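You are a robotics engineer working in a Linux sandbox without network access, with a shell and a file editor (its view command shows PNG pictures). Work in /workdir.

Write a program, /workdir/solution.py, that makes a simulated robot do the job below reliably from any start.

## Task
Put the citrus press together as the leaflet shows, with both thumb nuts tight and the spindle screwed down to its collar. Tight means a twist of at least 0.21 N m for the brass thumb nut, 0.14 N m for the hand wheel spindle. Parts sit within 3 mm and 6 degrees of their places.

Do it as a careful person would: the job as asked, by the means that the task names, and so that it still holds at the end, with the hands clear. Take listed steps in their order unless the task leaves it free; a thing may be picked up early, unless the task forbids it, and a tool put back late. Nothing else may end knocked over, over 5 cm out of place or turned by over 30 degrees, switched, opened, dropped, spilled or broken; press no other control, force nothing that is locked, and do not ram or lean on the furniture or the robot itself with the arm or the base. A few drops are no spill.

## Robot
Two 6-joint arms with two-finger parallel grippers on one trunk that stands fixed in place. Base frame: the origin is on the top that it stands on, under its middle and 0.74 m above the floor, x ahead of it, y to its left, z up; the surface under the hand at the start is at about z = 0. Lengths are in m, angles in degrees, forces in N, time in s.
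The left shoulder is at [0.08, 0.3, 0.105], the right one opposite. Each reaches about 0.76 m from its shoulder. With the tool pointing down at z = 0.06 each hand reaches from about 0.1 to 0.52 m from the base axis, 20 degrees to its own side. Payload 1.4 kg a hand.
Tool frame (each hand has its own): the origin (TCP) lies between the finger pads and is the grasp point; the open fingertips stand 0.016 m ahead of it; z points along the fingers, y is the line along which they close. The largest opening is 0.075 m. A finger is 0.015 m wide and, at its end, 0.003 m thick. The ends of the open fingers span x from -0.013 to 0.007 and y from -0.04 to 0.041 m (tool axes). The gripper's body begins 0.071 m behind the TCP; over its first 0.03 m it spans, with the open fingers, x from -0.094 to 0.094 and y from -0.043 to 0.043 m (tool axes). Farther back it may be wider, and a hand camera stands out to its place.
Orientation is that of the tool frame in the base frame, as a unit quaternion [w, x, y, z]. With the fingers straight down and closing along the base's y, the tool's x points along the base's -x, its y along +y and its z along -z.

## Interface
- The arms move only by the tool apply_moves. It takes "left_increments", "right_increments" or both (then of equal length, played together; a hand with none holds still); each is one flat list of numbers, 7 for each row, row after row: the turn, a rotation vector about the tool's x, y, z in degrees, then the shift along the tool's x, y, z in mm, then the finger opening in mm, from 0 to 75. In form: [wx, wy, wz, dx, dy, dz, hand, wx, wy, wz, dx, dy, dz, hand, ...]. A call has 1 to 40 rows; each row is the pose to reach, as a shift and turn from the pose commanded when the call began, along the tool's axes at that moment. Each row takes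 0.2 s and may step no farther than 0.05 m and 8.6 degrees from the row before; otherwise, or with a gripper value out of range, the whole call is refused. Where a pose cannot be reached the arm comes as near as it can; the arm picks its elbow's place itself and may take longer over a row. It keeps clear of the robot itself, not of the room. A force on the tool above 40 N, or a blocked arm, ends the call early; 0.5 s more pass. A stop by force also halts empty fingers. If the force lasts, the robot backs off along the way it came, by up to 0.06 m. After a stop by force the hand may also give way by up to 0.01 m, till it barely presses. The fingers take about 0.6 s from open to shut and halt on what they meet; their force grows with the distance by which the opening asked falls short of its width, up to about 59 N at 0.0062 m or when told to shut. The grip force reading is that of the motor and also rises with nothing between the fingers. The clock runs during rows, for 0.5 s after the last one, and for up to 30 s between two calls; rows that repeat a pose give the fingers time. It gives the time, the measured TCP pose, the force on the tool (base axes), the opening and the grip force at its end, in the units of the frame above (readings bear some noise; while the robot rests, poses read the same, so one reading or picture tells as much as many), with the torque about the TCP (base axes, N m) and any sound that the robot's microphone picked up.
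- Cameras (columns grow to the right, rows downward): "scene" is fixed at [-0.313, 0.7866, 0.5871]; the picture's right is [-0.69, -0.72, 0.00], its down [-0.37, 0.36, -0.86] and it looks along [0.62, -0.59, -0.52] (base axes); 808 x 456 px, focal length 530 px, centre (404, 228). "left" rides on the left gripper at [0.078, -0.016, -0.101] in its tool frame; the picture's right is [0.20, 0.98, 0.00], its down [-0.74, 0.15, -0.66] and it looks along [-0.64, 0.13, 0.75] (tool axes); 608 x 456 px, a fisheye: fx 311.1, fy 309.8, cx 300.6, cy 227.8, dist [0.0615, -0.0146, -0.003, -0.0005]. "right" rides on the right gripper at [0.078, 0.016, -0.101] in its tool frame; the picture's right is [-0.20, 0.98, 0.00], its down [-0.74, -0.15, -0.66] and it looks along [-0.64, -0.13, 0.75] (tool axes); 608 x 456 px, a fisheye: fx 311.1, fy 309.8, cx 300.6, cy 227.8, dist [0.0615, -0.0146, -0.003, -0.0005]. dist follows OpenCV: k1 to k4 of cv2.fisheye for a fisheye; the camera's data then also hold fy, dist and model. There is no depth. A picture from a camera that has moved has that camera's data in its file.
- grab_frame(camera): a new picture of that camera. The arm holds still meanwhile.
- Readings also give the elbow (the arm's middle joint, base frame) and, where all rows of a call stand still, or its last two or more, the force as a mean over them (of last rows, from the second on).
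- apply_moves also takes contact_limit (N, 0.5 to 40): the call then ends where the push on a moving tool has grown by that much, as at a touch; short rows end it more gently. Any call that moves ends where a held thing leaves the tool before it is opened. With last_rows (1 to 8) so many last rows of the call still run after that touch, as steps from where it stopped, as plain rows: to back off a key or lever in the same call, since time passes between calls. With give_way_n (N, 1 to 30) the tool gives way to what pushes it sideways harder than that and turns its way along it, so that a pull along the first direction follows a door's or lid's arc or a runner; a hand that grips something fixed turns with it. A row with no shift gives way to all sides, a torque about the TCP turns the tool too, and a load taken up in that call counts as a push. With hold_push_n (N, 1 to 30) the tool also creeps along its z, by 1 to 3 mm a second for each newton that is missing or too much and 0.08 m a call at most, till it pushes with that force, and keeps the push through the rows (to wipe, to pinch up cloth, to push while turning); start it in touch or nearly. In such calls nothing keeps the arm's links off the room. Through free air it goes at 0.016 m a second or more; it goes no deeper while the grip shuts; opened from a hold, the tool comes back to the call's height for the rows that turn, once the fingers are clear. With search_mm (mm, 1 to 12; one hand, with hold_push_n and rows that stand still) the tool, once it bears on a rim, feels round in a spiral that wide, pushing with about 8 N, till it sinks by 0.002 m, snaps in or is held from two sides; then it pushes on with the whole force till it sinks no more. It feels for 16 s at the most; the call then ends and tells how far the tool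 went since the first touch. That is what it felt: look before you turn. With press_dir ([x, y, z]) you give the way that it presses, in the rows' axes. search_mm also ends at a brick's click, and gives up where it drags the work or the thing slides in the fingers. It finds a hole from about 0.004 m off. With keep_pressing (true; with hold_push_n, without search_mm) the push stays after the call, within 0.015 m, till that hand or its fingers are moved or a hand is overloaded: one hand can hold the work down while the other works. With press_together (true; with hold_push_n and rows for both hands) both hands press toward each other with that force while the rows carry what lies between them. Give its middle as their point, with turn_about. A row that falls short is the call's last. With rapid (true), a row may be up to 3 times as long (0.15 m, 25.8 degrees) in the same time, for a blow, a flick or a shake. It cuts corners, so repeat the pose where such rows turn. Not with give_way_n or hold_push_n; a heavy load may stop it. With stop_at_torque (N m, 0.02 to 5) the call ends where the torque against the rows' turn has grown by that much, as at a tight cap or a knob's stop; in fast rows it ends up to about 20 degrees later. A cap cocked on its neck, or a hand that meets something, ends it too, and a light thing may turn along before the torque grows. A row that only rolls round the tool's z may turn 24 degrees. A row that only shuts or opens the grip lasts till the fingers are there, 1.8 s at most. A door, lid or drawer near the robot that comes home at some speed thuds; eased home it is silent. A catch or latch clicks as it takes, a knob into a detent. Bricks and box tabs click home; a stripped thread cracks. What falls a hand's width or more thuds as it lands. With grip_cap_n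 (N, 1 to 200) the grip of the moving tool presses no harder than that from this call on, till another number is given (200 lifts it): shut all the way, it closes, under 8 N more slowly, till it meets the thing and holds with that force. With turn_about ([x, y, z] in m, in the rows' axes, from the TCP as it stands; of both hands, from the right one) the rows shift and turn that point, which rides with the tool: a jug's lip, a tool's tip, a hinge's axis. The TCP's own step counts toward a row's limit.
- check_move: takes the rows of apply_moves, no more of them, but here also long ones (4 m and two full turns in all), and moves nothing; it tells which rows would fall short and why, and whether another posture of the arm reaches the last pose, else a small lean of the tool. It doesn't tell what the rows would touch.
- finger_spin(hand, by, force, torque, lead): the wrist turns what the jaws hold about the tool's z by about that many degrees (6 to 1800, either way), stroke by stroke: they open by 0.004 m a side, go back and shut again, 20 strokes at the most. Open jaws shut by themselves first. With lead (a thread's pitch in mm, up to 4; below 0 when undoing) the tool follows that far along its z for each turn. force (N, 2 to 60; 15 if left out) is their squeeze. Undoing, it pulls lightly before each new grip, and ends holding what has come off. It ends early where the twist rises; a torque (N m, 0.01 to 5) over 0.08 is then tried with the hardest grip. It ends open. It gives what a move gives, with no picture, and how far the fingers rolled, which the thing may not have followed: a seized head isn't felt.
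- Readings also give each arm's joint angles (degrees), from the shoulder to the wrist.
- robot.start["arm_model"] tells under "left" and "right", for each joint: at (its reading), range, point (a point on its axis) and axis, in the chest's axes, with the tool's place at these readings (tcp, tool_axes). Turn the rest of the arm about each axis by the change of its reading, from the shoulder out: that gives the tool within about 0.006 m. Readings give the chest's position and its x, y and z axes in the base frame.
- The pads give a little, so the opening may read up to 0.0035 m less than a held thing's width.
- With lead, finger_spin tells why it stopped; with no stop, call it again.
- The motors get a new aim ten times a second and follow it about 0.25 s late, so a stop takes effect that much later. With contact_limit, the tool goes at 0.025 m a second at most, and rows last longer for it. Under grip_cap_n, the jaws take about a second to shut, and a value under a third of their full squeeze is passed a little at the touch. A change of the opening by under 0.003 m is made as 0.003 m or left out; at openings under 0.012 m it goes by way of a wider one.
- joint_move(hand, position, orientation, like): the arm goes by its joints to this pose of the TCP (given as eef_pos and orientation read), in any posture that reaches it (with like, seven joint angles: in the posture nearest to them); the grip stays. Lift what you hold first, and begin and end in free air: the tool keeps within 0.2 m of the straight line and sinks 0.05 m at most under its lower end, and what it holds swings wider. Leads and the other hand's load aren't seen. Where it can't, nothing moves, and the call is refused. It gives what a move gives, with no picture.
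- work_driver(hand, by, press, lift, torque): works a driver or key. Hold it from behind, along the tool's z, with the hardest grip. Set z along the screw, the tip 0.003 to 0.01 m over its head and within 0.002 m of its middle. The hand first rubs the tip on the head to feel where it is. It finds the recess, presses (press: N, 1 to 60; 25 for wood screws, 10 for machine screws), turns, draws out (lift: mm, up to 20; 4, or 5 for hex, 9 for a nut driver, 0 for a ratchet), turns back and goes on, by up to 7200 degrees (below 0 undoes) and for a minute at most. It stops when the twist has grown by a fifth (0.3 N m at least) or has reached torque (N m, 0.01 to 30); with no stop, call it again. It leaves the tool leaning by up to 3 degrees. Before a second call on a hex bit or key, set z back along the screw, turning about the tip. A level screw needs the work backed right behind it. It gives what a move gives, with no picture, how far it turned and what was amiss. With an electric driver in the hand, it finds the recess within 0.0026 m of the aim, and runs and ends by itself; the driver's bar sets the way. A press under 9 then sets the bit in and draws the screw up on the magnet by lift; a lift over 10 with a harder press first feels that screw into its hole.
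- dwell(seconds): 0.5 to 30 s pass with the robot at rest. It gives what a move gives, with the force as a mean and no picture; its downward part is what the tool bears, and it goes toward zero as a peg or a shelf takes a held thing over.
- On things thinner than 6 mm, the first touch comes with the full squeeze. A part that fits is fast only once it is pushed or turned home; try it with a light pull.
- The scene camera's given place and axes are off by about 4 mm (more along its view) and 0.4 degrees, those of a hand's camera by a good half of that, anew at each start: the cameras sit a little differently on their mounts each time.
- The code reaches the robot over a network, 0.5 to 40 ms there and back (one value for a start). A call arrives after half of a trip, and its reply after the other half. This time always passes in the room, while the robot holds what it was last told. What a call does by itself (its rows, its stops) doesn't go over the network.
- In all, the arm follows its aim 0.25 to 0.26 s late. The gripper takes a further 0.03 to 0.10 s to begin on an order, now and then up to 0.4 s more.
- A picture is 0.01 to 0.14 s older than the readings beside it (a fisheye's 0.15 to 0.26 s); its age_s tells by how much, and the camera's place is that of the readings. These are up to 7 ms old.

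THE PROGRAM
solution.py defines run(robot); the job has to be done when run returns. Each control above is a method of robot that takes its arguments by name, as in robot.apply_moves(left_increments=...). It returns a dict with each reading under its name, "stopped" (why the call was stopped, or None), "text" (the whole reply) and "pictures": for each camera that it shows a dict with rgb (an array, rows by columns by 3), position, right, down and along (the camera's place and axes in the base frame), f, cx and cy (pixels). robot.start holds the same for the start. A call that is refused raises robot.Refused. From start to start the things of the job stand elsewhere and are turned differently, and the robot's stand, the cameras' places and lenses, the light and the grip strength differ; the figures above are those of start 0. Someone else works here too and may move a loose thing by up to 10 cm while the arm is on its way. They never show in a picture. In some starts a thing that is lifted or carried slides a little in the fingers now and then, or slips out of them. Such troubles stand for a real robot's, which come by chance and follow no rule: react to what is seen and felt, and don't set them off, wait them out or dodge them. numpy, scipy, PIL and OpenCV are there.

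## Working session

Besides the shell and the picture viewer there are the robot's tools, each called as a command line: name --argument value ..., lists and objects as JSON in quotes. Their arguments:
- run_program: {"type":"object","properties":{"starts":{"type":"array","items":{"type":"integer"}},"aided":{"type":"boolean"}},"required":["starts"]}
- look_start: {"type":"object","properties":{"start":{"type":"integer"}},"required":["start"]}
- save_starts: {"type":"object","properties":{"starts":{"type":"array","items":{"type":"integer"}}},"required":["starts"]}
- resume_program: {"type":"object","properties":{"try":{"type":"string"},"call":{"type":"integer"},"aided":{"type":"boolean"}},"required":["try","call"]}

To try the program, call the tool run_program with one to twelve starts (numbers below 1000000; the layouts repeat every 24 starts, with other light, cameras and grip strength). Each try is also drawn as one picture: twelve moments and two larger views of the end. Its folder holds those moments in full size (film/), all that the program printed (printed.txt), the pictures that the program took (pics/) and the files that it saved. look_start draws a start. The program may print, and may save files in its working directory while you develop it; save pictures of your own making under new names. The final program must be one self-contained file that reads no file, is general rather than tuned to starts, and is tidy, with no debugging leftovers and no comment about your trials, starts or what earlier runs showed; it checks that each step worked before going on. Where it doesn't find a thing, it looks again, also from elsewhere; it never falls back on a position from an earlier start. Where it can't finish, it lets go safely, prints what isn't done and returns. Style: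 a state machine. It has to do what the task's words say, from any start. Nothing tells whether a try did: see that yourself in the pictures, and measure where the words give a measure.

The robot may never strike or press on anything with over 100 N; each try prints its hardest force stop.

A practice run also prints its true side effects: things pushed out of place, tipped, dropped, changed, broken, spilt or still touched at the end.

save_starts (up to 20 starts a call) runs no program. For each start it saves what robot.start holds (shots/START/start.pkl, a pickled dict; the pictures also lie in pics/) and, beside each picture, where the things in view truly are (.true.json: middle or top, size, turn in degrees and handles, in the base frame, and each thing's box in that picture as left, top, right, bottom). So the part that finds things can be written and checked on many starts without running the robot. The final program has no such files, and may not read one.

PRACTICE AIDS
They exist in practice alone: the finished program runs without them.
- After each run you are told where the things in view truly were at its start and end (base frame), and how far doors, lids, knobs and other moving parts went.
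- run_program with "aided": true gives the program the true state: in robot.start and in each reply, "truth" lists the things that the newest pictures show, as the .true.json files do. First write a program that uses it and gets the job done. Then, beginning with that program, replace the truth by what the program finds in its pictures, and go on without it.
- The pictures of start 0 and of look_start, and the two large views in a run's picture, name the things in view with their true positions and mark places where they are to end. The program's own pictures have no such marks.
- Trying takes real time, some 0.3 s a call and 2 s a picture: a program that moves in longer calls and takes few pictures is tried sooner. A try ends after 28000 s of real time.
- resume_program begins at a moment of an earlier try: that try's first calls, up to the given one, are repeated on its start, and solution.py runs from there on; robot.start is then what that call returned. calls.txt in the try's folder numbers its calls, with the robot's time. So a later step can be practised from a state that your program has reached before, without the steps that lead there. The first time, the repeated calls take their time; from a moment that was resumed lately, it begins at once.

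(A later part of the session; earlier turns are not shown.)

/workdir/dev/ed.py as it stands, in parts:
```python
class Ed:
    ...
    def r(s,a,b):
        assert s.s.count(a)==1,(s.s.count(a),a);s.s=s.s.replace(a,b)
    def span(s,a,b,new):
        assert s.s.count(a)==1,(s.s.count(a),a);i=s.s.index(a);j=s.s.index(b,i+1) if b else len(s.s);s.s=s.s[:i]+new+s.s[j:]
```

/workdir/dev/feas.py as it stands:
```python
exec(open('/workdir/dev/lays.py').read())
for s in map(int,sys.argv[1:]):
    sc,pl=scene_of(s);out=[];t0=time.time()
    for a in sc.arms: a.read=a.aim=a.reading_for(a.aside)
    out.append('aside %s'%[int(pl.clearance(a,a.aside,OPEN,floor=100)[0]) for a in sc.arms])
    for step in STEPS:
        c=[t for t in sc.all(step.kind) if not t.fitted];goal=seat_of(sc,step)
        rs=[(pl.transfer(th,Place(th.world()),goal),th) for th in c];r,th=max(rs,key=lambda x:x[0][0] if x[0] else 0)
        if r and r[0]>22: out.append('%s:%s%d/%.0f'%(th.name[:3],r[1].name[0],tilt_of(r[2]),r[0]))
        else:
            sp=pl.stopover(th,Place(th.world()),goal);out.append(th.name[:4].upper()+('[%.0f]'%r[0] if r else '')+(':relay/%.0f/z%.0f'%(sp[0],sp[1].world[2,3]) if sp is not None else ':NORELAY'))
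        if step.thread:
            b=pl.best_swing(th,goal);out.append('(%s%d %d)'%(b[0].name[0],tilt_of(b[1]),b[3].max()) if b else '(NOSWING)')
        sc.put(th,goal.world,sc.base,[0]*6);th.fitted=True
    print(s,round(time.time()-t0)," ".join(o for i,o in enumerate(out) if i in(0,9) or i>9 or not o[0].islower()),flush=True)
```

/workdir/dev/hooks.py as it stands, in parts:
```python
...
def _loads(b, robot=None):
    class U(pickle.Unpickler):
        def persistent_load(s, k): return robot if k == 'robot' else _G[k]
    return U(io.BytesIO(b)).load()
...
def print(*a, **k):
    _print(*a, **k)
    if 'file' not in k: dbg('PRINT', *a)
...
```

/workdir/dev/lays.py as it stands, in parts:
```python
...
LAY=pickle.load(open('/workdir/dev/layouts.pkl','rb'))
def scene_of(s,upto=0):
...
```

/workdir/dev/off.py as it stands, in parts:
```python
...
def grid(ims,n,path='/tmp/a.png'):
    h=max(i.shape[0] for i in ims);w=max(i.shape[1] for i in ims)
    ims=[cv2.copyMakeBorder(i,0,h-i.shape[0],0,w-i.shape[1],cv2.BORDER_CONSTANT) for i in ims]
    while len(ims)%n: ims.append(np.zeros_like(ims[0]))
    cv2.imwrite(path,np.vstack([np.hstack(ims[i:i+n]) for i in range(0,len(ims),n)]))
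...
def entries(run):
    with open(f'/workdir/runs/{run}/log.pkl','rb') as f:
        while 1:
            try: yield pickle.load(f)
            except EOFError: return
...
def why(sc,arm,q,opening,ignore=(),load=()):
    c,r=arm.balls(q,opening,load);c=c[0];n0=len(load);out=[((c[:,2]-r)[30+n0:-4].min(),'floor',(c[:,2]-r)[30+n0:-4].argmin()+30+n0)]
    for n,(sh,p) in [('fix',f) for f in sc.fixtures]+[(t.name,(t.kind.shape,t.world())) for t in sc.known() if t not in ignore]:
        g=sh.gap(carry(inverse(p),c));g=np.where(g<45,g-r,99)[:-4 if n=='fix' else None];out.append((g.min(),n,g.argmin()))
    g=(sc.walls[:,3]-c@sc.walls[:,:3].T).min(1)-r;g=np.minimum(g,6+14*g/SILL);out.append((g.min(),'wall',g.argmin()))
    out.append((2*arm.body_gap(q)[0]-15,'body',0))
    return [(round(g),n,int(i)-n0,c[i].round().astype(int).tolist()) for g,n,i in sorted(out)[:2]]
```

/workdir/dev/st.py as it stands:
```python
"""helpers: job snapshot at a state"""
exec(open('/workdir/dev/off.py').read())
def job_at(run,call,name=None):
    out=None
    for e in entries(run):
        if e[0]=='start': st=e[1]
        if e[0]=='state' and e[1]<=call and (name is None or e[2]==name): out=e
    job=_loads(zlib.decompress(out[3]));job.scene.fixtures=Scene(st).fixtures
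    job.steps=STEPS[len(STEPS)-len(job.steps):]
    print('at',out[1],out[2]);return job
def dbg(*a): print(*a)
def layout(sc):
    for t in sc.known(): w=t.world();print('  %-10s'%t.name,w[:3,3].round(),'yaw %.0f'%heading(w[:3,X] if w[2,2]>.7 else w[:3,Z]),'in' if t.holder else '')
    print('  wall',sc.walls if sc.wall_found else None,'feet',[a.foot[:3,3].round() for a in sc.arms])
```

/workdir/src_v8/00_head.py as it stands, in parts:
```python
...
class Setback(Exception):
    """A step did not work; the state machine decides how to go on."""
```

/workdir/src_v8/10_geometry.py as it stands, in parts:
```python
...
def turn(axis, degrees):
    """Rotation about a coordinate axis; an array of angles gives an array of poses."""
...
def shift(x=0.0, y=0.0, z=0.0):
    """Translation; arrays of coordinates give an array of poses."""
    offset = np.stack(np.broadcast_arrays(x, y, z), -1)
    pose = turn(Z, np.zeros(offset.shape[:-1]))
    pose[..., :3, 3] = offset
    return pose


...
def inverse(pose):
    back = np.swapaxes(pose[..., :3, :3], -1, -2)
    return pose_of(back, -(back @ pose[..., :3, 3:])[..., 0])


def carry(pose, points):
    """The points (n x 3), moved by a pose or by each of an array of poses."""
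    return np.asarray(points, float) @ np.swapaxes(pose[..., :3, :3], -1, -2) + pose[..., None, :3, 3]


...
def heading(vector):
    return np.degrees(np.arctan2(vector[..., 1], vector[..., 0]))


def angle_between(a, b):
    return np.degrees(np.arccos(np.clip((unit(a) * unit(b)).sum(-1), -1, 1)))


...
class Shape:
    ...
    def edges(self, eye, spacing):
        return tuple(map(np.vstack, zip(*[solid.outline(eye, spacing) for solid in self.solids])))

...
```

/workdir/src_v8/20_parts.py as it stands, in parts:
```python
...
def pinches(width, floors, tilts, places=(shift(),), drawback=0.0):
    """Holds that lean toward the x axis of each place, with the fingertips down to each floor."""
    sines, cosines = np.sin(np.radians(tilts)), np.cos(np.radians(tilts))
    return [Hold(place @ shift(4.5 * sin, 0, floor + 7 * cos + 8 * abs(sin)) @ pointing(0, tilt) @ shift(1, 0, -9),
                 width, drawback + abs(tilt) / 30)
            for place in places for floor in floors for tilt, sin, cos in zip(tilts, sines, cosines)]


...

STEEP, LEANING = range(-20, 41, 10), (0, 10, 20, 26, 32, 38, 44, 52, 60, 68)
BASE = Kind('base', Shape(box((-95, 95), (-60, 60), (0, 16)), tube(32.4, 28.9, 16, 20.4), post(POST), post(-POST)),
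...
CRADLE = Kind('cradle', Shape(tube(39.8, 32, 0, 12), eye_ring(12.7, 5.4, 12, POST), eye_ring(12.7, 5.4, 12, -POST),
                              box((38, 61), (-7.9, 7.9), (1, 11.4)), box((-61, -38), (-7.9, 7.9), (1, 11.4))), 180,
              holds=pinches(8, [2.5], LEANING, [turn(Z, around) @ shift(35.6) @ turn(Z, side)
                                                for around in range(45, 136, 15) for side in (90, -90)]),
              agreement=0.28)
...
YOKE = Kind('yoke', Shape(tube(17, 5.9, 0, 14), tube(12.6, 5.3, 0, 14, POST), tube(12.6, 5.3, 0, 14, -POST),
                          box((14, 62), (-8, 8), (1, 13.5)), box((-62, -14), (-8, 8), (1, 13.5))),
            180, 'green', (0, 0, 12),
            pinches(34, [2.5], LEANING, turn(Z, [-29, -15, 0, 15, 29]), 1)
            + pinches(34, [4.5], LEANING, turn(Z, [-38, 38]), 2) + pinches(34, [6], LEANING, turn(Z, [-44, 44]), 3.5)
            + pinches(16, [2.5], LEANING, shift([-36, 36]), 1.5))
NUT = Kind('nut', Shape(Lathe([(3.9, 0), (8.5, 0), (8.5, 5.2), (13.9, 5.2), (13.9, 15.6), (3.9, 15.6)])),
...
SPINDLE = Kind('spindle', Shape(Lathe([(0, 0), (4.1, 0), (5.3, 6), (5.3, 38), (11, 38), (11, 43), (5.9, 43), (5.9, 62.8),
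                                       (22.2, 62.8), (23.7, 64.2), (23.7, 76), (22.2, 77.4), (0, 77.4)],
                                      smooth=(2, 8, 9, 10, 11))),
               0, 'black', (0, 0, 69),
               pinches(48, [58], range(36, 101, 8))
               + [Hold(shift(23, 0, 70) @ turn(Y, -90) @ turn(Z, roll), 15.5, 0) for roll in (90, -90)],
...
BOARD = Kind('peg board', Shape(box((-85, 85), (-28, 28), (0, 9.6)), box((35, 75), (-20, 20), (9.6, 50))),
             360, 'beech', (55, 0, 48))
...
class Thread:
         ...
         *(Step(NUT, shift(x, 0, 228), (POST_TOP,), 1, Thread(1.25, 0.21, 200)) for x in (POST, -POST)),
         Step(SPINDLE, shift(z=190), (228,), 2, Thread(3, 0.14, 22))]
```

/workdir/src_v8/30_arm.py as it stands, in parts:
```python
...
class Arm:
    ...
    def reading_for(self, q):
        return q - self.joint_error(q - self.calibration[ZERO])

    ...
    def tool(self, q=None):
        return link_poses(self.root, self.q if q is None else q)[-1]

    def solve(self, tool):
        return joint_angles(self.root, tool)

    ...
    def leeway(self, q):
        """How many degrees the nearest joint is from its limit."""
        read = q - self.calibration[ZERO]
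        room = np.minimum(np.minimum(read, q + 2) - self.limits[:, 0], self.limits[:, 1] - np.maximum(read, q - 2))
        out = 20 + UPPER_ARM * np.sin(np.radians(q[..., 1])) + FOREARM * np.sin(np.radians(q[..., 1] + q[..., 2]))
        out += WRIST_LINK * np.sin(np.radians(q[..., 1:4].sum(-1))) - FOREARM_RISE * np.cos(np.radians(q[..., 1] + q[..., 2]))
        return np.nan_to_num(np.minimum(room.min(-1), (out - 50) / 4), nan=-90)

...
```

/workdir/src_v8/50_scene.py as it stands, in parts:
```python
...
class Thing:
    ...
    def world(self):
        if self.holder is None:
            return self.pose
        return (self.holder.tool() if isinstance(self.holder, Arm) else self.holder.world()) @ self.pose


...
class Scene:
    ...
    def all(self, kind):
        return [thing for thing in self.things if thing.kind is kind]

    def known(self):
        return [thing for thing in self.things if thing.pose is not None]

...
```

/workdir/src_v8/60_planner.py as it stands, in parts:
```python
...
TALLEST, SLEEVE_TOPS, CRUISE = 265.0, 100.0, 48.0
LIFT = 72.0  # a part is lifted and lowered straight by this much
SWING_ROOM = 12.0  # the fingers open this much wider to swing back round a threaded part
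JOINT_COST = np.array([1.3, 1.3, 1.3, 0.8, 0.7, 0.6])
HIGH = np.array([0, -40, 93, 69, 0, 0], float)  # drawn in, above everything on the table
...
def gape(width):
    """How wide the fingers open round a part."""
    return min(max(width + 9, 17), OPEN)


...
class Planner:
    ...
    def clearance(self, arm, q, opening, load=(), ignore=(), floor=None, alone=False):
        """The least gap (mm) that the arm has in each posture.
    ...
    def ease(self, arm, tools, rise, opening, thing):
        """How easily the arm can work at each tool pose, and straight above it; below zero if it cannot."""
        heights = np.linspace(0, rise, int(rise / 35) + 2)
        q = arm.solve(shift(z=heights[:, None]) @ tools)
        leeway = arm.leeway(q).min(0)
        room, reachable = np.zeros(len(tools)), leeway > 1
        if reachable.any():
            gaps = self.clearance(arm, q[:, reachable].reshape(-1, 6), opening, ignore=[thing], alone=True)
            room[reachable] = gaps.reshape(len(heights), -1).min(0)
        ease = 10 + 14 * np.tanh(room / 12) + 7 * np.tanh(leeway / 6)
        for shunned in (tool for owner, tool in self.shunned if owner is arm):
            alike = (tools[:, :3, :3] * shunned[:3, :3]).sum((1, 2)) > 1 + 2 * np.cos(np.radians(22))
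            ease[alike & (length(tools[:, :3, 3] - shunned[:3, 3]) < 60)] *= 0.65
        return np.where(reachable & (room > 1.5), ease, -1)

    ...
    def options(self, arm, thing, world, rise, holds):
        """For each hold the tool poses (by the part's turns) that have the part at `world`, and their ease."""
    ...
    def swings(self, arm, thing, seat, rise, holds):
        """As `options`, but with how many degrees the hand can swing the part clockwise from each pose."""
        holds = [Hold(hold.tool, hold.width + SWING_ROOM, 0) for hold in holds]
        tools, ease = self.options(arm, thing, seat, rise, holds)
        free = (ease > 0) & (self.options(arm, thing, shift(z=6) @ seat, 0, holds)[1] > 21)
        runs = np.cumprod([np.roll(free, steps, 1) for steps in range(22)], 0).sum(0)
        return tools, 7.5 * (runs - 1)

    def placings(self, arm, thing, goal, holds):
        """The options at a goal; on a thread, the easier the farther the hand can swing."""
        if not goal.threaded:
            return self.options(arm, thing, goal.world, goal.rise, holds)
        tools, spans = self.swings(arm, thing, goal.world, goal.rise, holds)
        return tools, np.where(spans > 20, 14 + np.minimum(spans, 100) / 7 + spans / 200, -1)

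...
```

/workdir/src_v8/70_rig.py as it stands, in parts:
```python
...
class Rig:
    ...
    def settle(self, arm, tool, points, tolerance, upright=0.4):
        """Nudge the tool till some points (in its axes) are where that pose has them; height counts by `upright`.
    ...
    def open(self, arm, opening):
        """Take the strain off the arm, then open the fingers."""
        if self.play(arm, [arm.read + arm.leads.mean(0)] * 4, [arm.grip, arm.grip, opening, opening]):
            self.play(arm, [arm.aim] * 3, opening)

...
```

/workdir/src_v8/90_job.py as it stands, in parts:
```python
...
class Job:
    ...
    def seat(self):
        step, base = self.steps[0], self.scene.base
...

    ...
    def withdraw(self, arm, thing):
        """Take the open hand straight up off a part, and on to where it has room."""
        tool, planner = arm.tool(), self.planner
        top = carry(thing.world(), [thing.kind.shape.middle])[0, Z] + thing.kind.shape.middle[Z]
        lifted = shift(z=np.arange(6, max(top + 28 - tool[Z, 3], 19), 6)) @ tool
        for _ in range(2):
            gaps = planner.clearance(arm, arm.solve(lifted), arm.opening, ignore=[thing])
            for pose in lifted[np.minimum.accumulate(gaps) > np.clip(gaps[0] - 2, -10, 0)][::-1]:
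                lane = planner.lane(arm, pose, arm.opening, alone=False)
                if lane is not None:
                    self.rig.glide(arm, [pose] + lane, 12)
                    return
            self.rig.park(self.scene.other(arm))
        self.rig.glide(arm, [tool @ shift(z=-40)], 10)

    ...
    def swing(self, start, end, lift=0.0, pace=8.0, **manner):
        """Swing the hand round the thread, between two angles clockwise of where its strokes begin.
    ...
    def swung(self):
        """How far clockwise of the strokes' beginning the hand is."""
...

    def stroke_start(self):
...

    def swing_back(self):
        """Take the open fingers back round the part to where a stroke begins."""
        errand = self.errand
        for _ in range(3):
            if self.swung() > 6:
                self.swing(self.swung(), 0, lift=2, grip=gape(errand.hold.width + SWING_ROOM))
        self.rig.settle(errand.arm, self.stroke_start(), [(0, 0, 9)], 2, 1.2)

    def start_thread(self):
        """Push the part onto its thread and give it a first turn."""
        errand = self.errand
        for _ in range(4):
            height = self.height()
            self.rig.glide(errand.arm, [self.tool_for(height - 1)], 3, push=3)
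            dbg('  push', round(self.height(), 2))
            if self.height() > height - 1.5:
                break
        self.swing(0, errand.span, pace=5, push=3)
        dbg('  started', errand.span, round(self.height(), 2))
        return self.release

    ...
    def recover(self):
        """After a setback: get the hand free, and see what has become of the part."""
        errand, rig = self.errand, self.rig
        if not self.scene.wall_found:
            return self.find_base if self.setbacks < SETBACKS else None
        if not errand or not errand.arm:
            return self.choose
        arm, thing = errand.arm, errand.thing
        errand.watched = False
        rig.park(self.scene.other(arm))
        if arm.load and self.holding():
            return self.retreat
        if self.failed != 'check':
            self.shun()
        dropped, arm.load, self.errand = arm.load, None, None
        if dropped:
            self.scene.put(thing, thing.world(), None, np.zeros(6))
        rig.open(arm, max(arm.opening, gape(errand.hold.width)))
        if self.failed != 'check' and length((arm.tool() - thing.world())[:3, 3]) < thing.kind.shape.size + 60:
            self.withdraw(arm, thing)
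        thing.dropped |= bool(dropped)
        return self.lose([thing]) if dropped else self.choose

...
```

```bash
cd /workdir; cat > /tmp/t.py <<'E'
exec(open('/workdir/dev/st.py').read())
job=job_at('018_start30',247,'choose');sc,pl=job.scene,job.planner;layout(sc)
th=sc.all(YOKE)[0];seat=job.seat();pl.floor=CRUISE
for arm in sc.arms:
    H=YOKE.holds
    t,e=pl.options(arm,th,th.world(),LIFT,H);t2,e2=pl.placings(arm,th,seat,H)
    for i,h in enumerate(H):
        if e2[i].max()>0: print(arm.name,'tilt %.0f az %.0f x %.0f'%(angle_between(h.tool[:3,2],-np.eye(3)[2]),heading(h.tool[:3,1])-90,h.tool[0,3]),h.width,'take',e[i].round(),'place',e2[i].round(),arm.solve(t2[i][e2[i].argmax()]).round())
E
python3 /tmp/t.py; python3 - <<'E'
import cv2
a=cv2.imread('/workdir/runs/018_start30/film.png');b=cv2.imread('/workdir/runs/018_start29/film.png')
import numpy as np
cv2.imwrite('/tmp/a.png',np.hstack([a[600:,:640],b[600:,:640]]))
E
```

```text
at 247 choose
  base       [314. 235.   1.] yaw 76 
  leaflet    [564. 428.   0.] yaw -92 
  peg board  [507.  26.   0.] yaw -118 
  yoke       [408. 476.  -0.] yaw 93 
  sieve      [315. 235.  55.] yaw -119 in
  cone       [314. 234. 128.] yaw 8 in
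  nut        [ 290. -134.   -0.] yaw 0 
  nut        [489. 167.  -0.] yaw 0 
  sleeve     [332. 305. 125.] yaw -142 in
  sleeve     [296. 165. 125.] yaw -149 in
  spindle    [ 337. -294.    4.] yaw 108 
  cradle     [314. 235. 113.] yaw 76 in
  funnel     [314. 235.  97.] yaw 76 in
  cup        [315. 234.  19.] yaw -67 in
  dome       [314. 235. 130.] yaw 46 in
  wall [[  1.     0.     0.   669.88]] feet [array([ 60., 300.,   0.]), array([  60., -300.,    0.])]
left tilt 52 az -38 x -3 34 take [-1. -1.] place [26. -1.] [-38. -14.  99.  77.  49. -67.]
left tilt 60 az -38 x -3 34 take [-1. -1.] place [25. -1.] [-42. -15. 104.  75.  58. -71.]
left tilt 68 az -38 x -4 34 take [-1. -1.] place [20. -1.] [-46. -16. 109.  74.  67. -75.]
left tilt 52 az 38 x -3 34 take [-1. -1.] place [-1. 27.] [  8. -14.  99.  77. -49.  66.]
left tilt 60 az 38 x -3 34 take [-1. -1.] place [-1. 26.] [ 13. -16. 105.  74. -58.  69.]
left tilt 68 az 38 x -4 34 take [-1. -1.] place [-1. 20.] [ 17. -17. 110.  72. -67.  73.]
left tilt 38 az -44 x -3 34 take [29. -1.] place [25. -1.] [-28. -12.  92.  79.  32. -53.]
left tilt 44 az -44 x -3 34 take [25. -1.] place [28. -1.] [-32. -14.  96.  75.  38. -55.]
left tilt 52 az -44 x -3 34 take [-1. -1.] place [30. -1.] [-37. -18. 102.  71.  47. -57.]
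left tilt 60 az -44 x -3 34 take [-1. -1.] place [28. -1.] [-41. -20. 108.  66.  56. -59.]
left tilt 68 az -44 x -3 34 take [-1. -1.] place [24. -1.] [-46. -23. 114.  61.  65. -60.]
left tilt 38 az 44 x -3 34 take [-1. 31.] place [-1. 26.] [ -1. -12.  92.  78. -32.  52.]
left tilt 44 az 44 x -3 34 take [-1. 30.] place [-1. 29.] [  2. -15.  97.  75. -38.  54.]
left tilt 52 az 44 x -3 34 take [-1. -1.] place [-1. 30.] [  7. -18. 103.  70. -47.  56.]
left tilt 60 az 44 x -3 34 take [-1. -1.] place [-1. 28.] [ 12. -21. 109.  65. -55.  58.]
left tilt 68 az 44 x -3 34 take [-1. -1.] place [-1. 24.] [ 17. -24. 115.  60. -64.  58.]
right tilt 60 az -29 x -4 34 take [-1. -1.] place [27. -1.] [ 69.  34.  54.  34. -19.  12.]
right tilt 68 az -29 x -4 34 take [-1. -1.] place [21. -1.] [ 70.  27.  72.  15. -21.  10.]
right tilt 60 az -15 x -4 34 take [-1. -1.] place [30. -1.] [65. 31. 59. 30. -4.  3.]
right tilt 68 az -15 x -4 34 take [-1. -1.] place [26. -1.] [65. 25. 76. 12. -4.  2.]
right tilt 60 az 0 x -4 34 take [-1. -1.] place [31. -1.] [61. 32. 58. 31. 13. -7.]
right tilt 68 az 0 x -5 34 take [-1. -1.] place [29. -1.] [61. 25. 74. 13. 14. -5.]
right tilt 60 az 15 x -4 34 take [-1. -1.] place [26. -1.] [ 58.  38.  47.  39.  29. -17.]
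right tilt 68 az 15 x -4 34 take [-1. -1.] place [26. -1.] [ 57.  30.  67.  19.  32. -14.]
right tilt 68 az 29 x -4 34 take [-1. -1.] place [21. -1.] [ 53.  39.  51.  32.  47. -24.]
right tilt 68 az -38 x -4 34 take [-1. -1.] place [21. -1.] [ 72.  30.  65.  21. -31.  15.]
right tilt 68 az -44 x -3 34 take [-1. -1.] place [24. -1.] [ 73.  34.  59.  26. -38.  19.]
right tilt 52 az 0 x -40 16 take [-1. -1.] place [28. -1.] [61. 31. 53. 45. 12. -9.]
right tilt 60 az 0 x -40 16 take [-1. -1.] place [27. -1.] [60. 23. 72. 26. 14. -7.]
right tilt 68 az 0 x -41 16 take [-1. -1.] place [26. -1.] [59. 17. 86. 10. 15. -6.]
```

```bash
cd /workdir; cat > /tmp/t.py <<'E'
exec(open('/workdir/dev/st.py').read())
import os
for run in sorted(os.listdir('runs')):
    if run[:3] not in('017','018'): continue
    for e in entries(run):
        if e[0]=='state' and e[2] in('line_up','lower','set_down','recover'):
            job=_loads(zlib.decompress(e[3]));er=job.errand
            if er and er.thing.kind is YOKE and er.arm and er.arm.load and e[2]!='line_up':
                h=er.hold.tool;p=inverse(er.thing.pose);g=inverse(er.grasped)
                f=lambda h:'az %.0f sl %.1f'%(heading(h[:3,1])-90,np.degrees(np.arcsin(h[2,1])))
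                print(run,e[1],e[2],er.arm.name,'tilt %.0f'%angle_between(h[:3,2],-np.eye(3)[2]),er.hold.width,'plan',f(h),'grasped',f(g),'now',f(p),'open %.1f'%er.width,'relay'*(er.spot is not None))
E
python3 /tmp/t.py
```

```text
017_start12 261 lower left tilt 32 34 plan az -15 sl 0.0 grasped az -15 sl -0.3 now az -13 sl -0.2 open 33.0 
017_start13 280 lower left tilt 38 34 plan az 29 sl 0.0 grasped az -151 sl -0.0 now az -151 sl 0.0 open 33.0 
017_start15 279 lower left tilt 44 34 plan az 29 sl 0.0 grasped az -151 sl 0.2 now az -151 sl 0.9 open 33.1 
017_start16 312 lower left tilt 38 34 plan az -29 sl 0.0 grasped az -29 sl -0.3 now az -31 sl -1.2 open 33.0 
017_start18 387 lower left tilt 38 34 plan az -29 sl 0.0 grasped az -29 sl 0.2 now az -29 sl -0.4 open 33.0 
017_start19 282 lower right tilt 44 34 plan az -15 sl 0.0 grasped az -15 sl 0.3 now az -12 sl -0.4 open 33.0 
017_start20 298 recover left tilt 44 25 plan az 20 sl 0.0 grasped az -160 sl 0.0 now az -163 sl 1.3 open 24.9 
017_start20 299 recover left tilt 44 25 plan az 20 sl 0.0 grasped az -160 sl 0.0 now az -163 sl 0.6 open 24.9 
017_start20 300 recover left tilt 44 25 plan az 20 sl 0.0 grasped az -160 sl 0.0 now az -163 sl 0.1 open 24.9 
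017_start20 303 set_down left tilt 44 25 plan az 20 sl 0.0 grasped az -160 sl 0.0 now az -162 sl -0.4 open 24.9 relay
017_start20 316 recover left tilt 44 25 plan az 20 sl 0.0 grasped az -160 sl 0.2 now az -163 sl 1.2 open 24.8 
017_start20 317 recover left tilt 44 25 plan az 20 sl 0.0 grasped az -160 sl 0.2 now az -163 sl 1.3 open 24.8 
017_start20 318 recover left tilt 44 25 plan az 20 sl 0.0 grasped az -160 sl 0.2 now az -163 sl 1.2 open 24.8 
017_start20 320 set_down left tilt 44 25 plan az 20 sl 0.0 grasped az -160 sl 0.2 now az -163 sl 1.2 open 24.8 relay
017_start20 331 recover left tilt 44 25 plan az 20 sl 0.0 grasped az -160 sl -0.7 now az -163 sl 0.8 open 24.9 
017_start20 332 recover left tilt 44 25 plan az 20 sl 0.0 grasped az -160 sl -0.7 now az -163 sl 0.3 open 24.9 
017_start20 334 set_down left tilt 44 25 plan az 20 sl 0.0 grasped az -160 sl -0.7 now az -163 sl 0.1 open 24.9 relay
017_start21 328 lower left tilt 38 34 plan az 29 sl 0.0 grasped az -151 sl 0.2 now az -151 sl -0.8 open 33.1 
017_start22 287 lower left tilt 38 34 plan az -29 sl 0.0 grasped az -29 sl -0.3 now az -29 sl -1.1 open 33.2 
017_start23 282 lower left tilt 38 34 plan az -29 sl 0.0 grasped az -29 sl -0.1 now az -29 sl 0.3 open 33.1 
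018_start24 306 lower left tilt 38 34 plan az 29 sl 0.0 grasped az -151 sl 0.1 now az -151 sl 0.7 open 33.1 
018_start25 313 lower left tilt 38 34 plan az 0 sl 0.0 grasped az -0 sl 0.2 now az -0 sl 1.1 open 33.3 
018_start27 326 lower left tilt 38 34 plan az 29 sl 0.0 grasped az -151 sl -0.2 now az -151 sl 0.5 open 33.2 
018_start28 292 lower left tilt 44 34 plan az -44 sl 0.0 grasped az -44 sl -0.0 now az -40 sl 0.1 open 33.1 
018_start30 261 recover left tilt 44 34 plan az 44 sl 0.0 grasped az -136 sl -0.2 now az -145 sl 0.3 open 33.1 
018_start30 264 recover left tilt 44 34 plan az 44 sl 0.0 grasped az -136 sl -0.2 now az -144 sl 0.2 open 33.1 
018_start30 265 recover left tilt 44 34 plan az 44 sl 0.0 grasped az -136 sl -0.2 now az -144 sl 0.1 open 33.1 
018_start30 267 set_down left tilt 44 34 plan az 44 sl 0.0 grasped az -136 sl -0.2 now az -144 sl 0.1 open 33.1 relay
018_start30 281 recover left tilt 44 34 plan az -44 sl 0.0 grasped az -224 sl 0.4 now az -220 sl 1.1 open 33.1 
018_start30 282 recover left tilt 44 34 plan az -44 sl 0.0 grasped az -224 sl 0.4 now az -220 sl 1.1 open 33.1 
018_start30 283 recover left tilt 44 34 plan az -44 sl 0.0 grasped az -224 sl 0.4 now az -220 sl 1.2 open 33.1 
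018_start30 285 set_down left tilt 44 34 plan az -44 sl 0.0 grasped az -224 sl 0.4 now az -220 sl 1.2 open 33.1 relay
018_start30 295 recover left tilt 44 34 plan az -44 sl 0.0 grasped az -224 sl 0.5 now az -224 sl 0.5 open 33.1 
018_start31 318 lower left tilt 32 34 plan az 29 sl 0.0 grasped az -151 sl -0.1 now az -151 sl 0.8 open 33.1 
018_start32 287 lower left tilt 38 34 plan az 29 sl 0.0 grasped az -151 sl -0.1 now az -151 sl -0.3 open 33.1 
018_start33 282 lower left tilt 44 34 plan az -38 sl 0.0 grasped az -38 sl 0.3 now az -34 sl 0.2 open 32.9 
018_start34 315 lower right tilt 32 34 plan az -29 sl 0.0 grasped az -29 sl -0.1 now az -30 sl 0.5 open 33.2 
018_start41 290 set_down left tilt 44 34 plan az -44 sl 0.0 grasped az -44 sl 0.5 now az -38 sl 0.5 open 33.0 relay
018_start41 314 lower left tilt 38 34 plan az 29 sl 0.0 grasped az 29 sl 0.2 now az 29 sl -0.6 open 33.1 
```

```bash
cd /workdir; cat > /tmp/t5.py <<'E'
exec(open('/workdir/dev/st.py').read())
job=job_at('018_start29',106,'choose');sc,pl=job.scene,job.planner;layout(sc)
th=sc.all(CRADLE)[0];seat=job.seat();pl.floor=CRUISE
for arm in sc.arms:
    H=CRADLE.holds
    t,e=pl.options(arm,th,th.world(),LIFT,H);t2,e2=pl.placings(arm,th,seat,H)
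    print(arm.name,'takes',[(round(angle_between(h.tool[:3,2],-np.eye(3)[2])),round(heading(h.tool[:3,3])),int(e[i].max())) for i,h in enumerate(H) if e[i].max()>0])
    print(arm.name,'places',[(round(angle_between(h.tool[:3,2],-np.eye(3)[2])),round(heading(h.tool[:3,3])),int(e2[i].max())) for i,h in enumerate(H) if e2[i].max()>0])
E
python3 /tmp/t5.py
```

```text
at 106 choose
  base       [494.  40.   0.] yaw 146 
  leaflet    [817. 194.   0.] yaw -136 
  peg board  [224.  12.   0.] yaw -113 
  yoke       [679. 278.  -0.] yaw 54 
  sieve      [494.  41.  54.] yaw -64 in
  cone       [ 52. 104.  -0.] yaw 0 
  nut        [433. -59.   0.] yaw 0 
  nut        [  77. -168.    0.] yaw 0 
  sleeve     [247.  69.  10.] yaw -113 
  sleeve     [228.  21.  10.] yaw -113 
  spindle    [ 277. -203.    4.] yaw 124 
  cradle     [587. 379.  -0.] yaw 69 
  funnel     [373. 322.   0.] yaw 0 
  cup        [494.  40.  18.] yaw -64 in
  dome       [344. -76.  -0.] yaw 0 
  wall [[  0.71  -0.71   0.   546.71]] feet [array([ 60., 300.,  -0.]), array([  60., -300.,   -0.])]
left takes [(26, 40, 30), (32, 40, 30), (38, 39, 30), (44, 39, 29), (20, 49, 27), (26, 50, 30), (32, 50, 30), (38, 51, 30), (44, 51, 29), (32, 55, 30), (38, 54, 30), (44, 54, 29), (20, 64, 30), (26, 65, 30), (32, 65, 30), (38, 66, 30), (44, 66, 29), (38, 69, 30), (44, 69, 29), (20, 79, 29), (26, 80, 30), (32, 80, 30), (38, 81, 30), (44, 81, 29), (26, 95, 30), (32, 95, 30), (38, 96, 30), (44, 96, 29), (38, 111, 26), (44, 111, 26), (32, 130, 25), (38, 129, 28), (44, 129, 28)]
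left places [(68, 52, 30), (52, 67, 27), (60, 67, 30), (68, 67, 29), (52, 82, 20), (60, 82, 19), (68, 82, 19), (52, 98, 20), (60, 98, 19), (68, 98, 19), (52, 113, 29), (60, 113, 30), (68, 113, 29), (60, 128, 30), (68, 128, 30)]
right takes []
right places [(68, 98, 19), (60, 113, 30), (68, 113, 29), (52, 128, 30), (60, 128, 30), (68, 128, 30)]
```

```bash
cd /workdir; cat > /tmp/t5.py <<'E'
exec(open('/workdir/dev/st.py').read())
job=job_at('018_start29',106,'choose');sc,pl=job.scene,job.planner
th=sc.all(CRADLE)[0];seat=job.seat();pl.floor=CRUISE
for arm in sc.arms:
  for tilt in (26,38,44,48):
    H=pinches(8, [2.5], [tilt], [turn(Z, around) @ shift(35.6) @ turn(Z, side) for around in range(45, 136, 15) for side in (90, -90)])
    t2,e2=pl.placings(arm,th,seat,H)
    for i,h in enumerate(H):
        for k in range(2):
            q=arm.solve(shift(z=np.linspace(0,seat.rise,5))@t2[i,k]);lw=arm.leeway(q)
            if lw.min()>-6:
                cl=pl.clearance(arm,q,17,ignore=[th],alone=True);j=cl.argmin()
                print(arm.name,tilt,'at %.0f'%heading(h.tool[:3,3]),'ease %.0f'%e2[i,k],'lw %.0f'%lw.min(),q[lw.argmin()].round(),'cl %.0f'%cl.min(),why(sc,arm,q[j],17,[th])[0])
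E
python3 /tmp/t5.py
```

```text
at 106 choose
left 44 at 54 ease -1 lw 12 [-29.  35.  33.  75. -24.  26.] cl -25 (-25, 'base', 36, [439, 71, 244])
left 44 at 69 ease -1 lw 20 [-32.  31.  40.  67. -12.  12.] cl -12 (-12, 'base', 36, [433, 56, 244])
left 44 at 84 ease -1 lw 18 [-35.  33.  37.  67.   1.  -2.] cl -4 (-4, 'base', 31, [446, 59, 200])
left 44 at 96 ease -1 lw 15 [-26.  35.  34.  68.  -6.   5.] cl -4 (-4, 'base', 30, [458, 78, 200])
left 44 at 111 ease -1 lw 21 [-29.  31.  40.  66.   7.  -8.] cl -12 (-12, 'base', 36, [456, 91, 244])
left 44 at 126 ease -1 lw 16 [-32.  33.  37.  71.  19. -22.] cl -25 (-25, 'base', 36, [445, 79, 244])
left 48 at 39 ease -1 lw 5 [-24.  39.  26.  83. -37.  43.] cl -18 (-18, 'base', 36, [448, 92, 240])
left 48 at 54 ease -1 lw 23 [-28.  28.  48.  64. -26.  26.] cl -34 (-34, 'base', 36, [436, 78, 240])
left 48 at 69 ease -1 lw 31 [-31.  24.  53.  57. -13.  11.] cl -17 (-17, 'base', 36, [428, 62, 240])
left 48 at 81 ease 23 lw 18 [-22.  35.  37.  65. -19.  18.] cl 6 (6, 'base', 30, [466, 90, 196])
left 48 at 84 ease -1 lw 32 [-35.  26.  52.  56.   1.  -2.] cl -8 (-8, 'base', 31, [442, 61, 196])
left 48 at 96 ease -1 lw 31 [-25.  27.  50.  57.  -6.   5.] cl -8 (-8, 'base', 30, [454, 81, 196])
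left 48 at 99 ease 23 lw 23 [-38.  31.  42.  61.  14. -14.] cl 6 (6, 'base', 31, [438, 47, 196])
left 48 at 111 ease -1 lw 32 [-29.  24.  54.  56.   7.  -7.] cl -17 (-17, 'base', 36, [449, 93, 240])
left 48 at 126 ease -1 lw 26 [-33.  26.  50.  61.  21. -21.] cl -34 (-34, 'base', 36, [437, 80, 240])
left 48 at 141 ease -1 lw 13 [-36.  33.  37.  74.  33. -37.] cl -18 (-18, 'base', 36, [428, 63, 240])
```

```bash
cd /workdir; python3 - <<'E'
import sys; sys.path.insert(0,'dev')
from ed import Ed
with Ed('src/20_parts.py') as e:
    e.r("(0, 10, 20, 26, 32, 38, 44, 52, 60, 68)","(0, 10, 20, 26, 32, 38, 44, 48, 52, 60, 68)")
    e.r("""pinches(34, [4.5], LEANING, turn(Z, [-38, 38]), 2) + pinches(34, [6], LEANING, turn(Z, [-44, 44]), 3.5)
            + pinches(16""","""pinches(34, [5], LEANING, turn(Z, [-37, 37]), 3) + pinches(16""")
    e.r("Thread(3, 0.14, 22)","Thread(1.75, 0.14, 22)")
with Ed('src/60_planner.py') as e:
    e.r("""        free = (ease > 0) & (self.options(arm, thing, shift(z=6) @ seat, 0, holds)[1] > 21)
""","""        free = (ease > 0) & (self.options(arm, thing, shift(z=6) @ seat, 0, holds)[1] > 21)
        free &= np.abs(arm.solve(tools)[..., 4]) < STEADY_WRIST
""")
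    e.r("""JOINT_COST =""","""STEADY_WRIST = 74.0  # with the wrist bent farther to the side, the hand cannot be steered finely
JOINT_COST =""")
    e.r("""        ease = 10 + 14 * np.tanh(room / 12) + 7 * np.tanh(leeway / 6)
""","""        ease = 10 + 14 * np.tanh(room / 12) + 7 * np.tanh(leeway / 6) - np.clip(np.abs(q[0, :, 4]) - STEADY_WRIST, 0, 9)
""")
with Ed('src/90_job.py') as e:
    e.span("    def swing_back(self):","    def start_thread(self):",'''    def swing_back(self):
        """Open the fingers, and take them back round the part to where a stroke begins."""
        errand, opening = self.errand, gape(self.errand.hold.width + SWING_ROOM)
        for _ in range(3):
            if self.swung() > 6 or errand.arm.opening < opening - 4:
                self.swing(self.swung(), 0, lift=2 * (self.swung() > 6), grip=opening)
        if self.rig.settle(errand.arm, self.stroke_start(), [(0, 0, 9)], 2, 1.2) > 4.5:
            raise Setback(f'the fingers do not come to rest round the {errand.thing.name}')

''')
    e.r("""        tool, planner = arm.tool(), self.planner
        top =""","""        if arm.opening < gape(self.errand.hold.width) - 4:
            raise Setback(f'the {arm.name} hand has not let go of the {thing.name}')
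        tool, planner = arm.tool(), self.planner
        top =""")
    e.r("""        dropped, arm.load, self.errand = arm.load, None, None
""","""        dropped, arm.load = arm.load, None
""")
    e.r("""        thing.dropped |= bool(dropped)
        return self.lose""","""        thing.dropped, self.errand = thing.dropped or bool(dropped), None
        return self.lose""")
E
cat dev/lays.py; (timeout 550 python3 dev/feas.py 4 5 6 9 17 20 > /tmp/f1.txt &  timeout 550 python3 dev/feas.py 0 1 2 3 7 8 10 12 13 15 16 18 19 21 22 23 > /tmp/f2.txt; wait); cat /tmp/f1.txt /tmp/f2.txt
```

```text
exec(open('/workdir/dev/st.py').read())
LAY=pickle.load(open('/workdir/dev/layouts.pkl','rb'))
def scene_of(s,upto=0):
    T,sp=LAY[s];sc=Scene(start_of(s));seed(sc,T);lf=sc.things[1];turned=abs(heading(lf.pose[:3,1]))>25
    a=np.radians(-45 if turned else 0);n=np.array([np.cos(a),np.sin(a),0]);sc.walls=np.array([[*n,n@lf.pose[:3,3]+106]]);sc.wall_found=True
    t=[t for t in T if 'spindle' in t['name']][0];h=heading(sp[:3,Z]) if s!=14 else 170
    P=turn(Z,h)@(SPINDLE.rests[0] if t['tilt']<76 else shift(z=13.5)@turn(Y,81));P[:2,3]+=np.array(t['centre'][:2])*1000-carry(P,[SPINDLE.shape.middle])[0,:2];sc.all(SPINDLE)[0].pose=P
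    pl=Planner(sc);pl.floor=CRUISE
    for a in sc.arms: a.read=a.aim=a.reading_for(HIGH+[35*a.side,0,0,0,0,0])
    for step in STEPS[:upto]:
        th=[t for t in sc.all(step.kind) if not t.fitted][0];sc.put(th,sc.base.pose@step.seat,sc.base,[0]*6);th.fitted=True
    return sc,pl
def seat_of(sc,step): return Place(sc.base.pose@step.seat,step.narrows[0]-step.seat[2,3]+7,sc.base,step.thread is not None)
def tilt_of(h): return int(round(angle_between(h.tool[:3,2],-np.eye(3)[2])))
4 5 aside [30, 22] yok:l44/25 nut:l44/36 (l52 112) NUT:relay/33/z0 (l44 82) SPIN:relay/27/z4 (l60 112)
5 24 aside [30, 20] yok:l48/30 NUT:relay/28/z50 (r68 90) nut:l44/35 (l68 127) spi:r76/35 (l76 112)
6 2 aside [30, 30] yok:l48/29 nut:l44/35 (l48 105) nut:l44/35 (l48 105) spi:r84/35 (r84 112)
9 6 aside [30, 19] yok:l44/34 nut:l38/36 (r60 120) NUT:relay/35/z0 (l60 112) SPIN[8]:relay/28/z4 (r76 120)
17 4 aside [30, 19] YOKE:relay/24/z0 nut:l44/35 (l68 127) nut:l48/30 (l68 82) SPIN[22]:relay/28/z4 (l68 112)
20 2 aside [30, 30] yok:l44/32 nut:l44/35 (l48 105) nut:l44/35 (l60 105) spi:l76/33 (l60 90)
0 5 aside [30, 30] CRAD:relay/39/z0 yok:l38/38 nut:r44/36 (r60 120) nut:l44/36 (l48 112) SPIN:relay/26/z4 (l60 112)
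1 3 aside [30, 30] DOME:relay/35/z0 yok:l38/38 nut:l44/31 (l44 75) nut:l48/33 (l48 112) spi:l76/35 (l68 112)
2 3 aside [30, 30] yok:l38/37 nut:l44/36 (r52 112) nut:l44/35 (l44 97) spi:l76/33 (l68 112)
3 2 aside [30, 30] yok:l38/38 nut:r44/36 (l60 120) nut:r38/36 (r48 112) spi:r76/29 (l68 112)
7 4 aside [30, 30] yok:l32/36 nut:l44/35 (r60 120) nut:l44/35 (l48 105) SPIN:relay/28/z4 (r76 120)
8 4 aside [30, 30] DOME:relay/35/z0 yok:l38/37 nut:l44/36 (l44 105) nut:l44/36 (l68 120) spi:r84/24 (l68 112)
10 2 aside [30, 30] yok:r32/37 nut:r44/36 (l68 127) nut:r44/35 (r48 105) spi:r68/35 (l76 112)
12 2 aside [30, 30] yok:l32/37 nut:l44/35 (l44 97) nut:l38/34 (l48 97) spi:l84/31 (l60 105)
13 3 aside [30, 30] yok:l38/38 nut:l38/36 (r60 120) nut:l44/34 (l52 97) spi:r84/34 (r68 112)
15 2 aside [30, 30] yok:l44/36 nut:l44/35 (l68 127) nut:l44/35 (r68 120) spi:r76/23 (l68 120)
16 2 aside [30, 30] yok:l38/37 nut:l44/31 (l44 75) nut:r44/36 (l60 120) spi:r84/35 (l76 120)
18 3 aside [30, 30] yok:l38/38 nut:r48/32 (r68 120) nut:l44/34 (l38 90) SPIN[21]:relay/35/z4 (r76 120)
19 2 aside [30, 30] yok:r44/36 nut:r44/36 (r48 112) nut:r44/28 (l68 90) spi:r60/35 (l76 120)
21 2 aside [30, 30] yok:l38/38 nut:l44/35 (l48 105) nut:r38/36 (r68 127) spi:l44/33 (r76 120)
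22 4 aside [30, 30] yok:l38/38 nut:r48/31 (r68 120) NUT[21]:relay/36/z0 (l38 97) spi:r76/35 (r76 112)
23 2 aside [30, 30] yok:l38/38 nut:l44/36 (l44 105) nut:l38/31 (r68 112) spi:l60/35 (r84 112)
```

```bash
cd /workdir; ls runs | grep -E "start(11|14|35|38)$"; cat > /tmp/t.py <<'E'
exec(open('/workdir/dev/lays.py').read())
ims=[]
for s in (11,14):
    sc,pl=scene_of(s,11);layout(sc)
    th=sc.all(SPINDLE)[0];b=sc.all(BOARD)[0];print(np.round(inverse(b.pose)@th.pose,2));print([t for t in LAY[s][0] if 'spindle' in t['name']])
    im=np.full((600,600,3),255,np.uint8);c=th.pose[:2,3]
    for t in sc.known():
        P=carry(t.world(),t.kind.shape.edges(np.array([0,0,2000.]),1.5)[0]);u=((P[:,:2]-c)[:,::-1]*-1.2+300).astype(int);u=u[(u>=0).all(1)&(u<600).all(1)];im[u[:,1],u[:,0]]=0
    for a in sc.arms: cv2.circle(im,tuple(((a.foot[:2,3]-c)[::-1]*-1.2+300).astype(int).tolist()),58,(0,0,255))
    ims.append(im)
grid(ims,2)
E
python3 /tmp/t.py | grep -v " in$"
```

```text
011_start35
015_start11
017_start14
  base       [239. 181.   0.] yaw -49 
  leaflet    [591. 576.   0.] yaw -91 
  peg board  [531.  76.   0.] yaw -116 
  spindle    [589.  68.   4.] yaw -123 
  wall [[  1.   0.   0. 697.]] feet [array([ 60., 300.,  -0.]), array([  60., -300.,   -0.])]
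[[  0.31   0.12   0.94 -18.12]
 [ -0.04   0.99  -0.12  55.83]
 [ -0.95   0.     0.31   3.9 ]
 [  0.     0.     0.     1.  ]]
[{'name': 'hand wheel spindle', 'centre': [0.569, 0.037, 0.016], 'size': [0.05, 0.05, 0.078], 'yaw': 82.0, 'tilt': 72, 'foot_top_z': [-0.023, 0.055]}]
  base       [321. 262.   0.] yaw -89 
  leaflet    [541. 598.   0.] yaw -100 
  peg board  [424.  27.   0.] yaw -107 
  spindle    [530. -55.   4.] yaw 170 
  wall [[  1.   0.   0. 647.]] feet [array([ 60., 300.,  -0.]), array([  60., -300.,   -0.])]
[[  0.04   0.99   0.12  47.73]
 [ -0.31   0.12  -0.94 125.69]
 [ -0.95   0.     0.31   3.9 ]
 [  0.     0.     0.     1.  ]]
[{'name': 'hand wheel spindle', 'centre': [0.494, -0.049, 0.016], 'size': [0.05, 0.05, 0.078], 'yaw': 29.0, 'tilt': 72, 'foot_top_z': [-0.023, 0.055]}]
```

View /tmp/a.png

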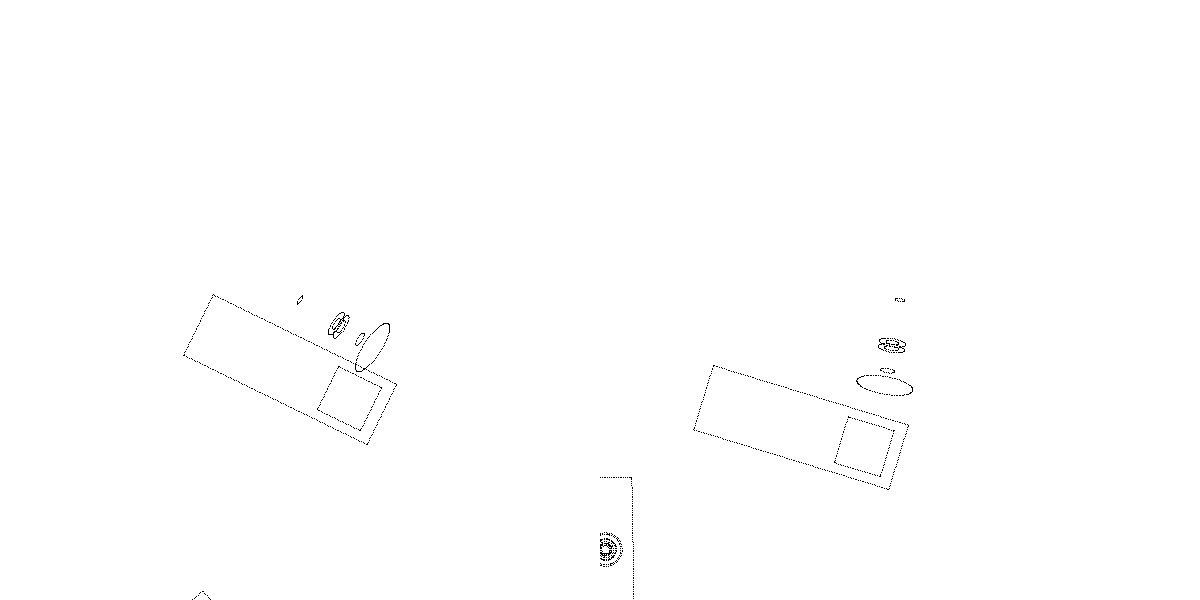

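```bash
cd /workdir; grep -v "    see" runs/017_start14/dbg.txt | tail -25 | cut -c1-200; cat > /tmp/t.py <<'E'
exec(open('/workdir/dev/st.py').read())
for run in ('017_start14','015_start11'):
    try: job=job_at(run,9999,'choose');layout(job.scene)
    except Exception as e: print(e)
E
python3 /tmp/t.py | grep -E "spindle|board|base|at"
```

```text
[112 372s] choose cpu 130
[112 372s] search cpu 130
[112 372s] PRINT The right arm finds no free way to draw in.
[119 397s] PRINT The right arm finds no free way to draw in.
[126 425s] PRINT The right arm finds no free way to draw in.
[133 454s] PRINT search: the cup is not to be found
[133 454s] recover cpu 166
[133 454s] choose cpu 166
[133 454s] search cpu 166
[133 454s] PRINT The right arm finds no free way to draw in.
[140 484s] PRINT The right arm finds no free way to draw in.
[147 509s] PRINT The right arm finds no free way to draw in.
[154 541s] PRINT search: the cup is not to be found
[154 541s] recover cpu 195
[154 541s] choose cpu 195
[154 541s] search cpu 195
[154 541s] PRINT The right arm finds no free way to draw in.
[161 566s] PRINT The right arm finds no free way to draw in.
[168 595s] PRINT The right arm finds no free way to draw in.
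[175 624s] PRINT search: the cup is not to be found
[175 624s] recover cpu 227
[175 624s] choose cpu 227
[175 624s] finish cpu 227
[175 624s] PRINT The right arm finds no free way to draw in.
[175 624s] PRINT Not done: cup, sieve, cradle, funnel, cone, dome, sleeve, sleeve, yoke, nut, nut, spindle
at 175 choose
  base       [312. 261.  -0.] yaw 90 
  spindle    [111. 333.   4.] yaw 63 
at 640 choose
  base       [235. 182.   0.] yaw 131 
  peg board  [528.  75.  -0.] yaw -116 
  spindle    [584.  69.   4.] yaw -121 
```

```bash
cd /workdir; cat > /tmp/t.py <<'E'
exec(open('/workdir/dev/lays.py').read())
sc,pl=scene_of(11,11);th=sc.all(SPINDLE)[0]
for a in sc.arms: a.read=a.aim=a.reading_for(a.aside)
H=SPINDLE.holds
for arm in sc.arms:
    t,e=pl.options(arm,th,th.world(),LIFT,H)
    for i,h in enumerate(H):
        q=arm.solve(shift(z=np.linspace(0,LIFT,3)[:,None])@t[i]);lw=arm.leeway(q).min(0)
        for k in np.flatnonzero(lw>0):
            cl=pl.clearance(arm,q[:,k],gape(h.width),ignore=[th],alone=True)
            if cl.min()>-9: print(arm.name,i,h.width,k,'tilt %.0f slant %.0f'%(angle_between(t[i,k,:3,2],-np.eye(3)[2]),np.degrees(np.arcsin(t[i,k,2,1]))),'ease %.0f lw %.0f'%(e[i,k],lw[k]),cl.round(),why(sc,arm,q[0,k],gape(h.width),[th])[0])
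E
python3 /tmp/t.py
```

```text
(no output)
```

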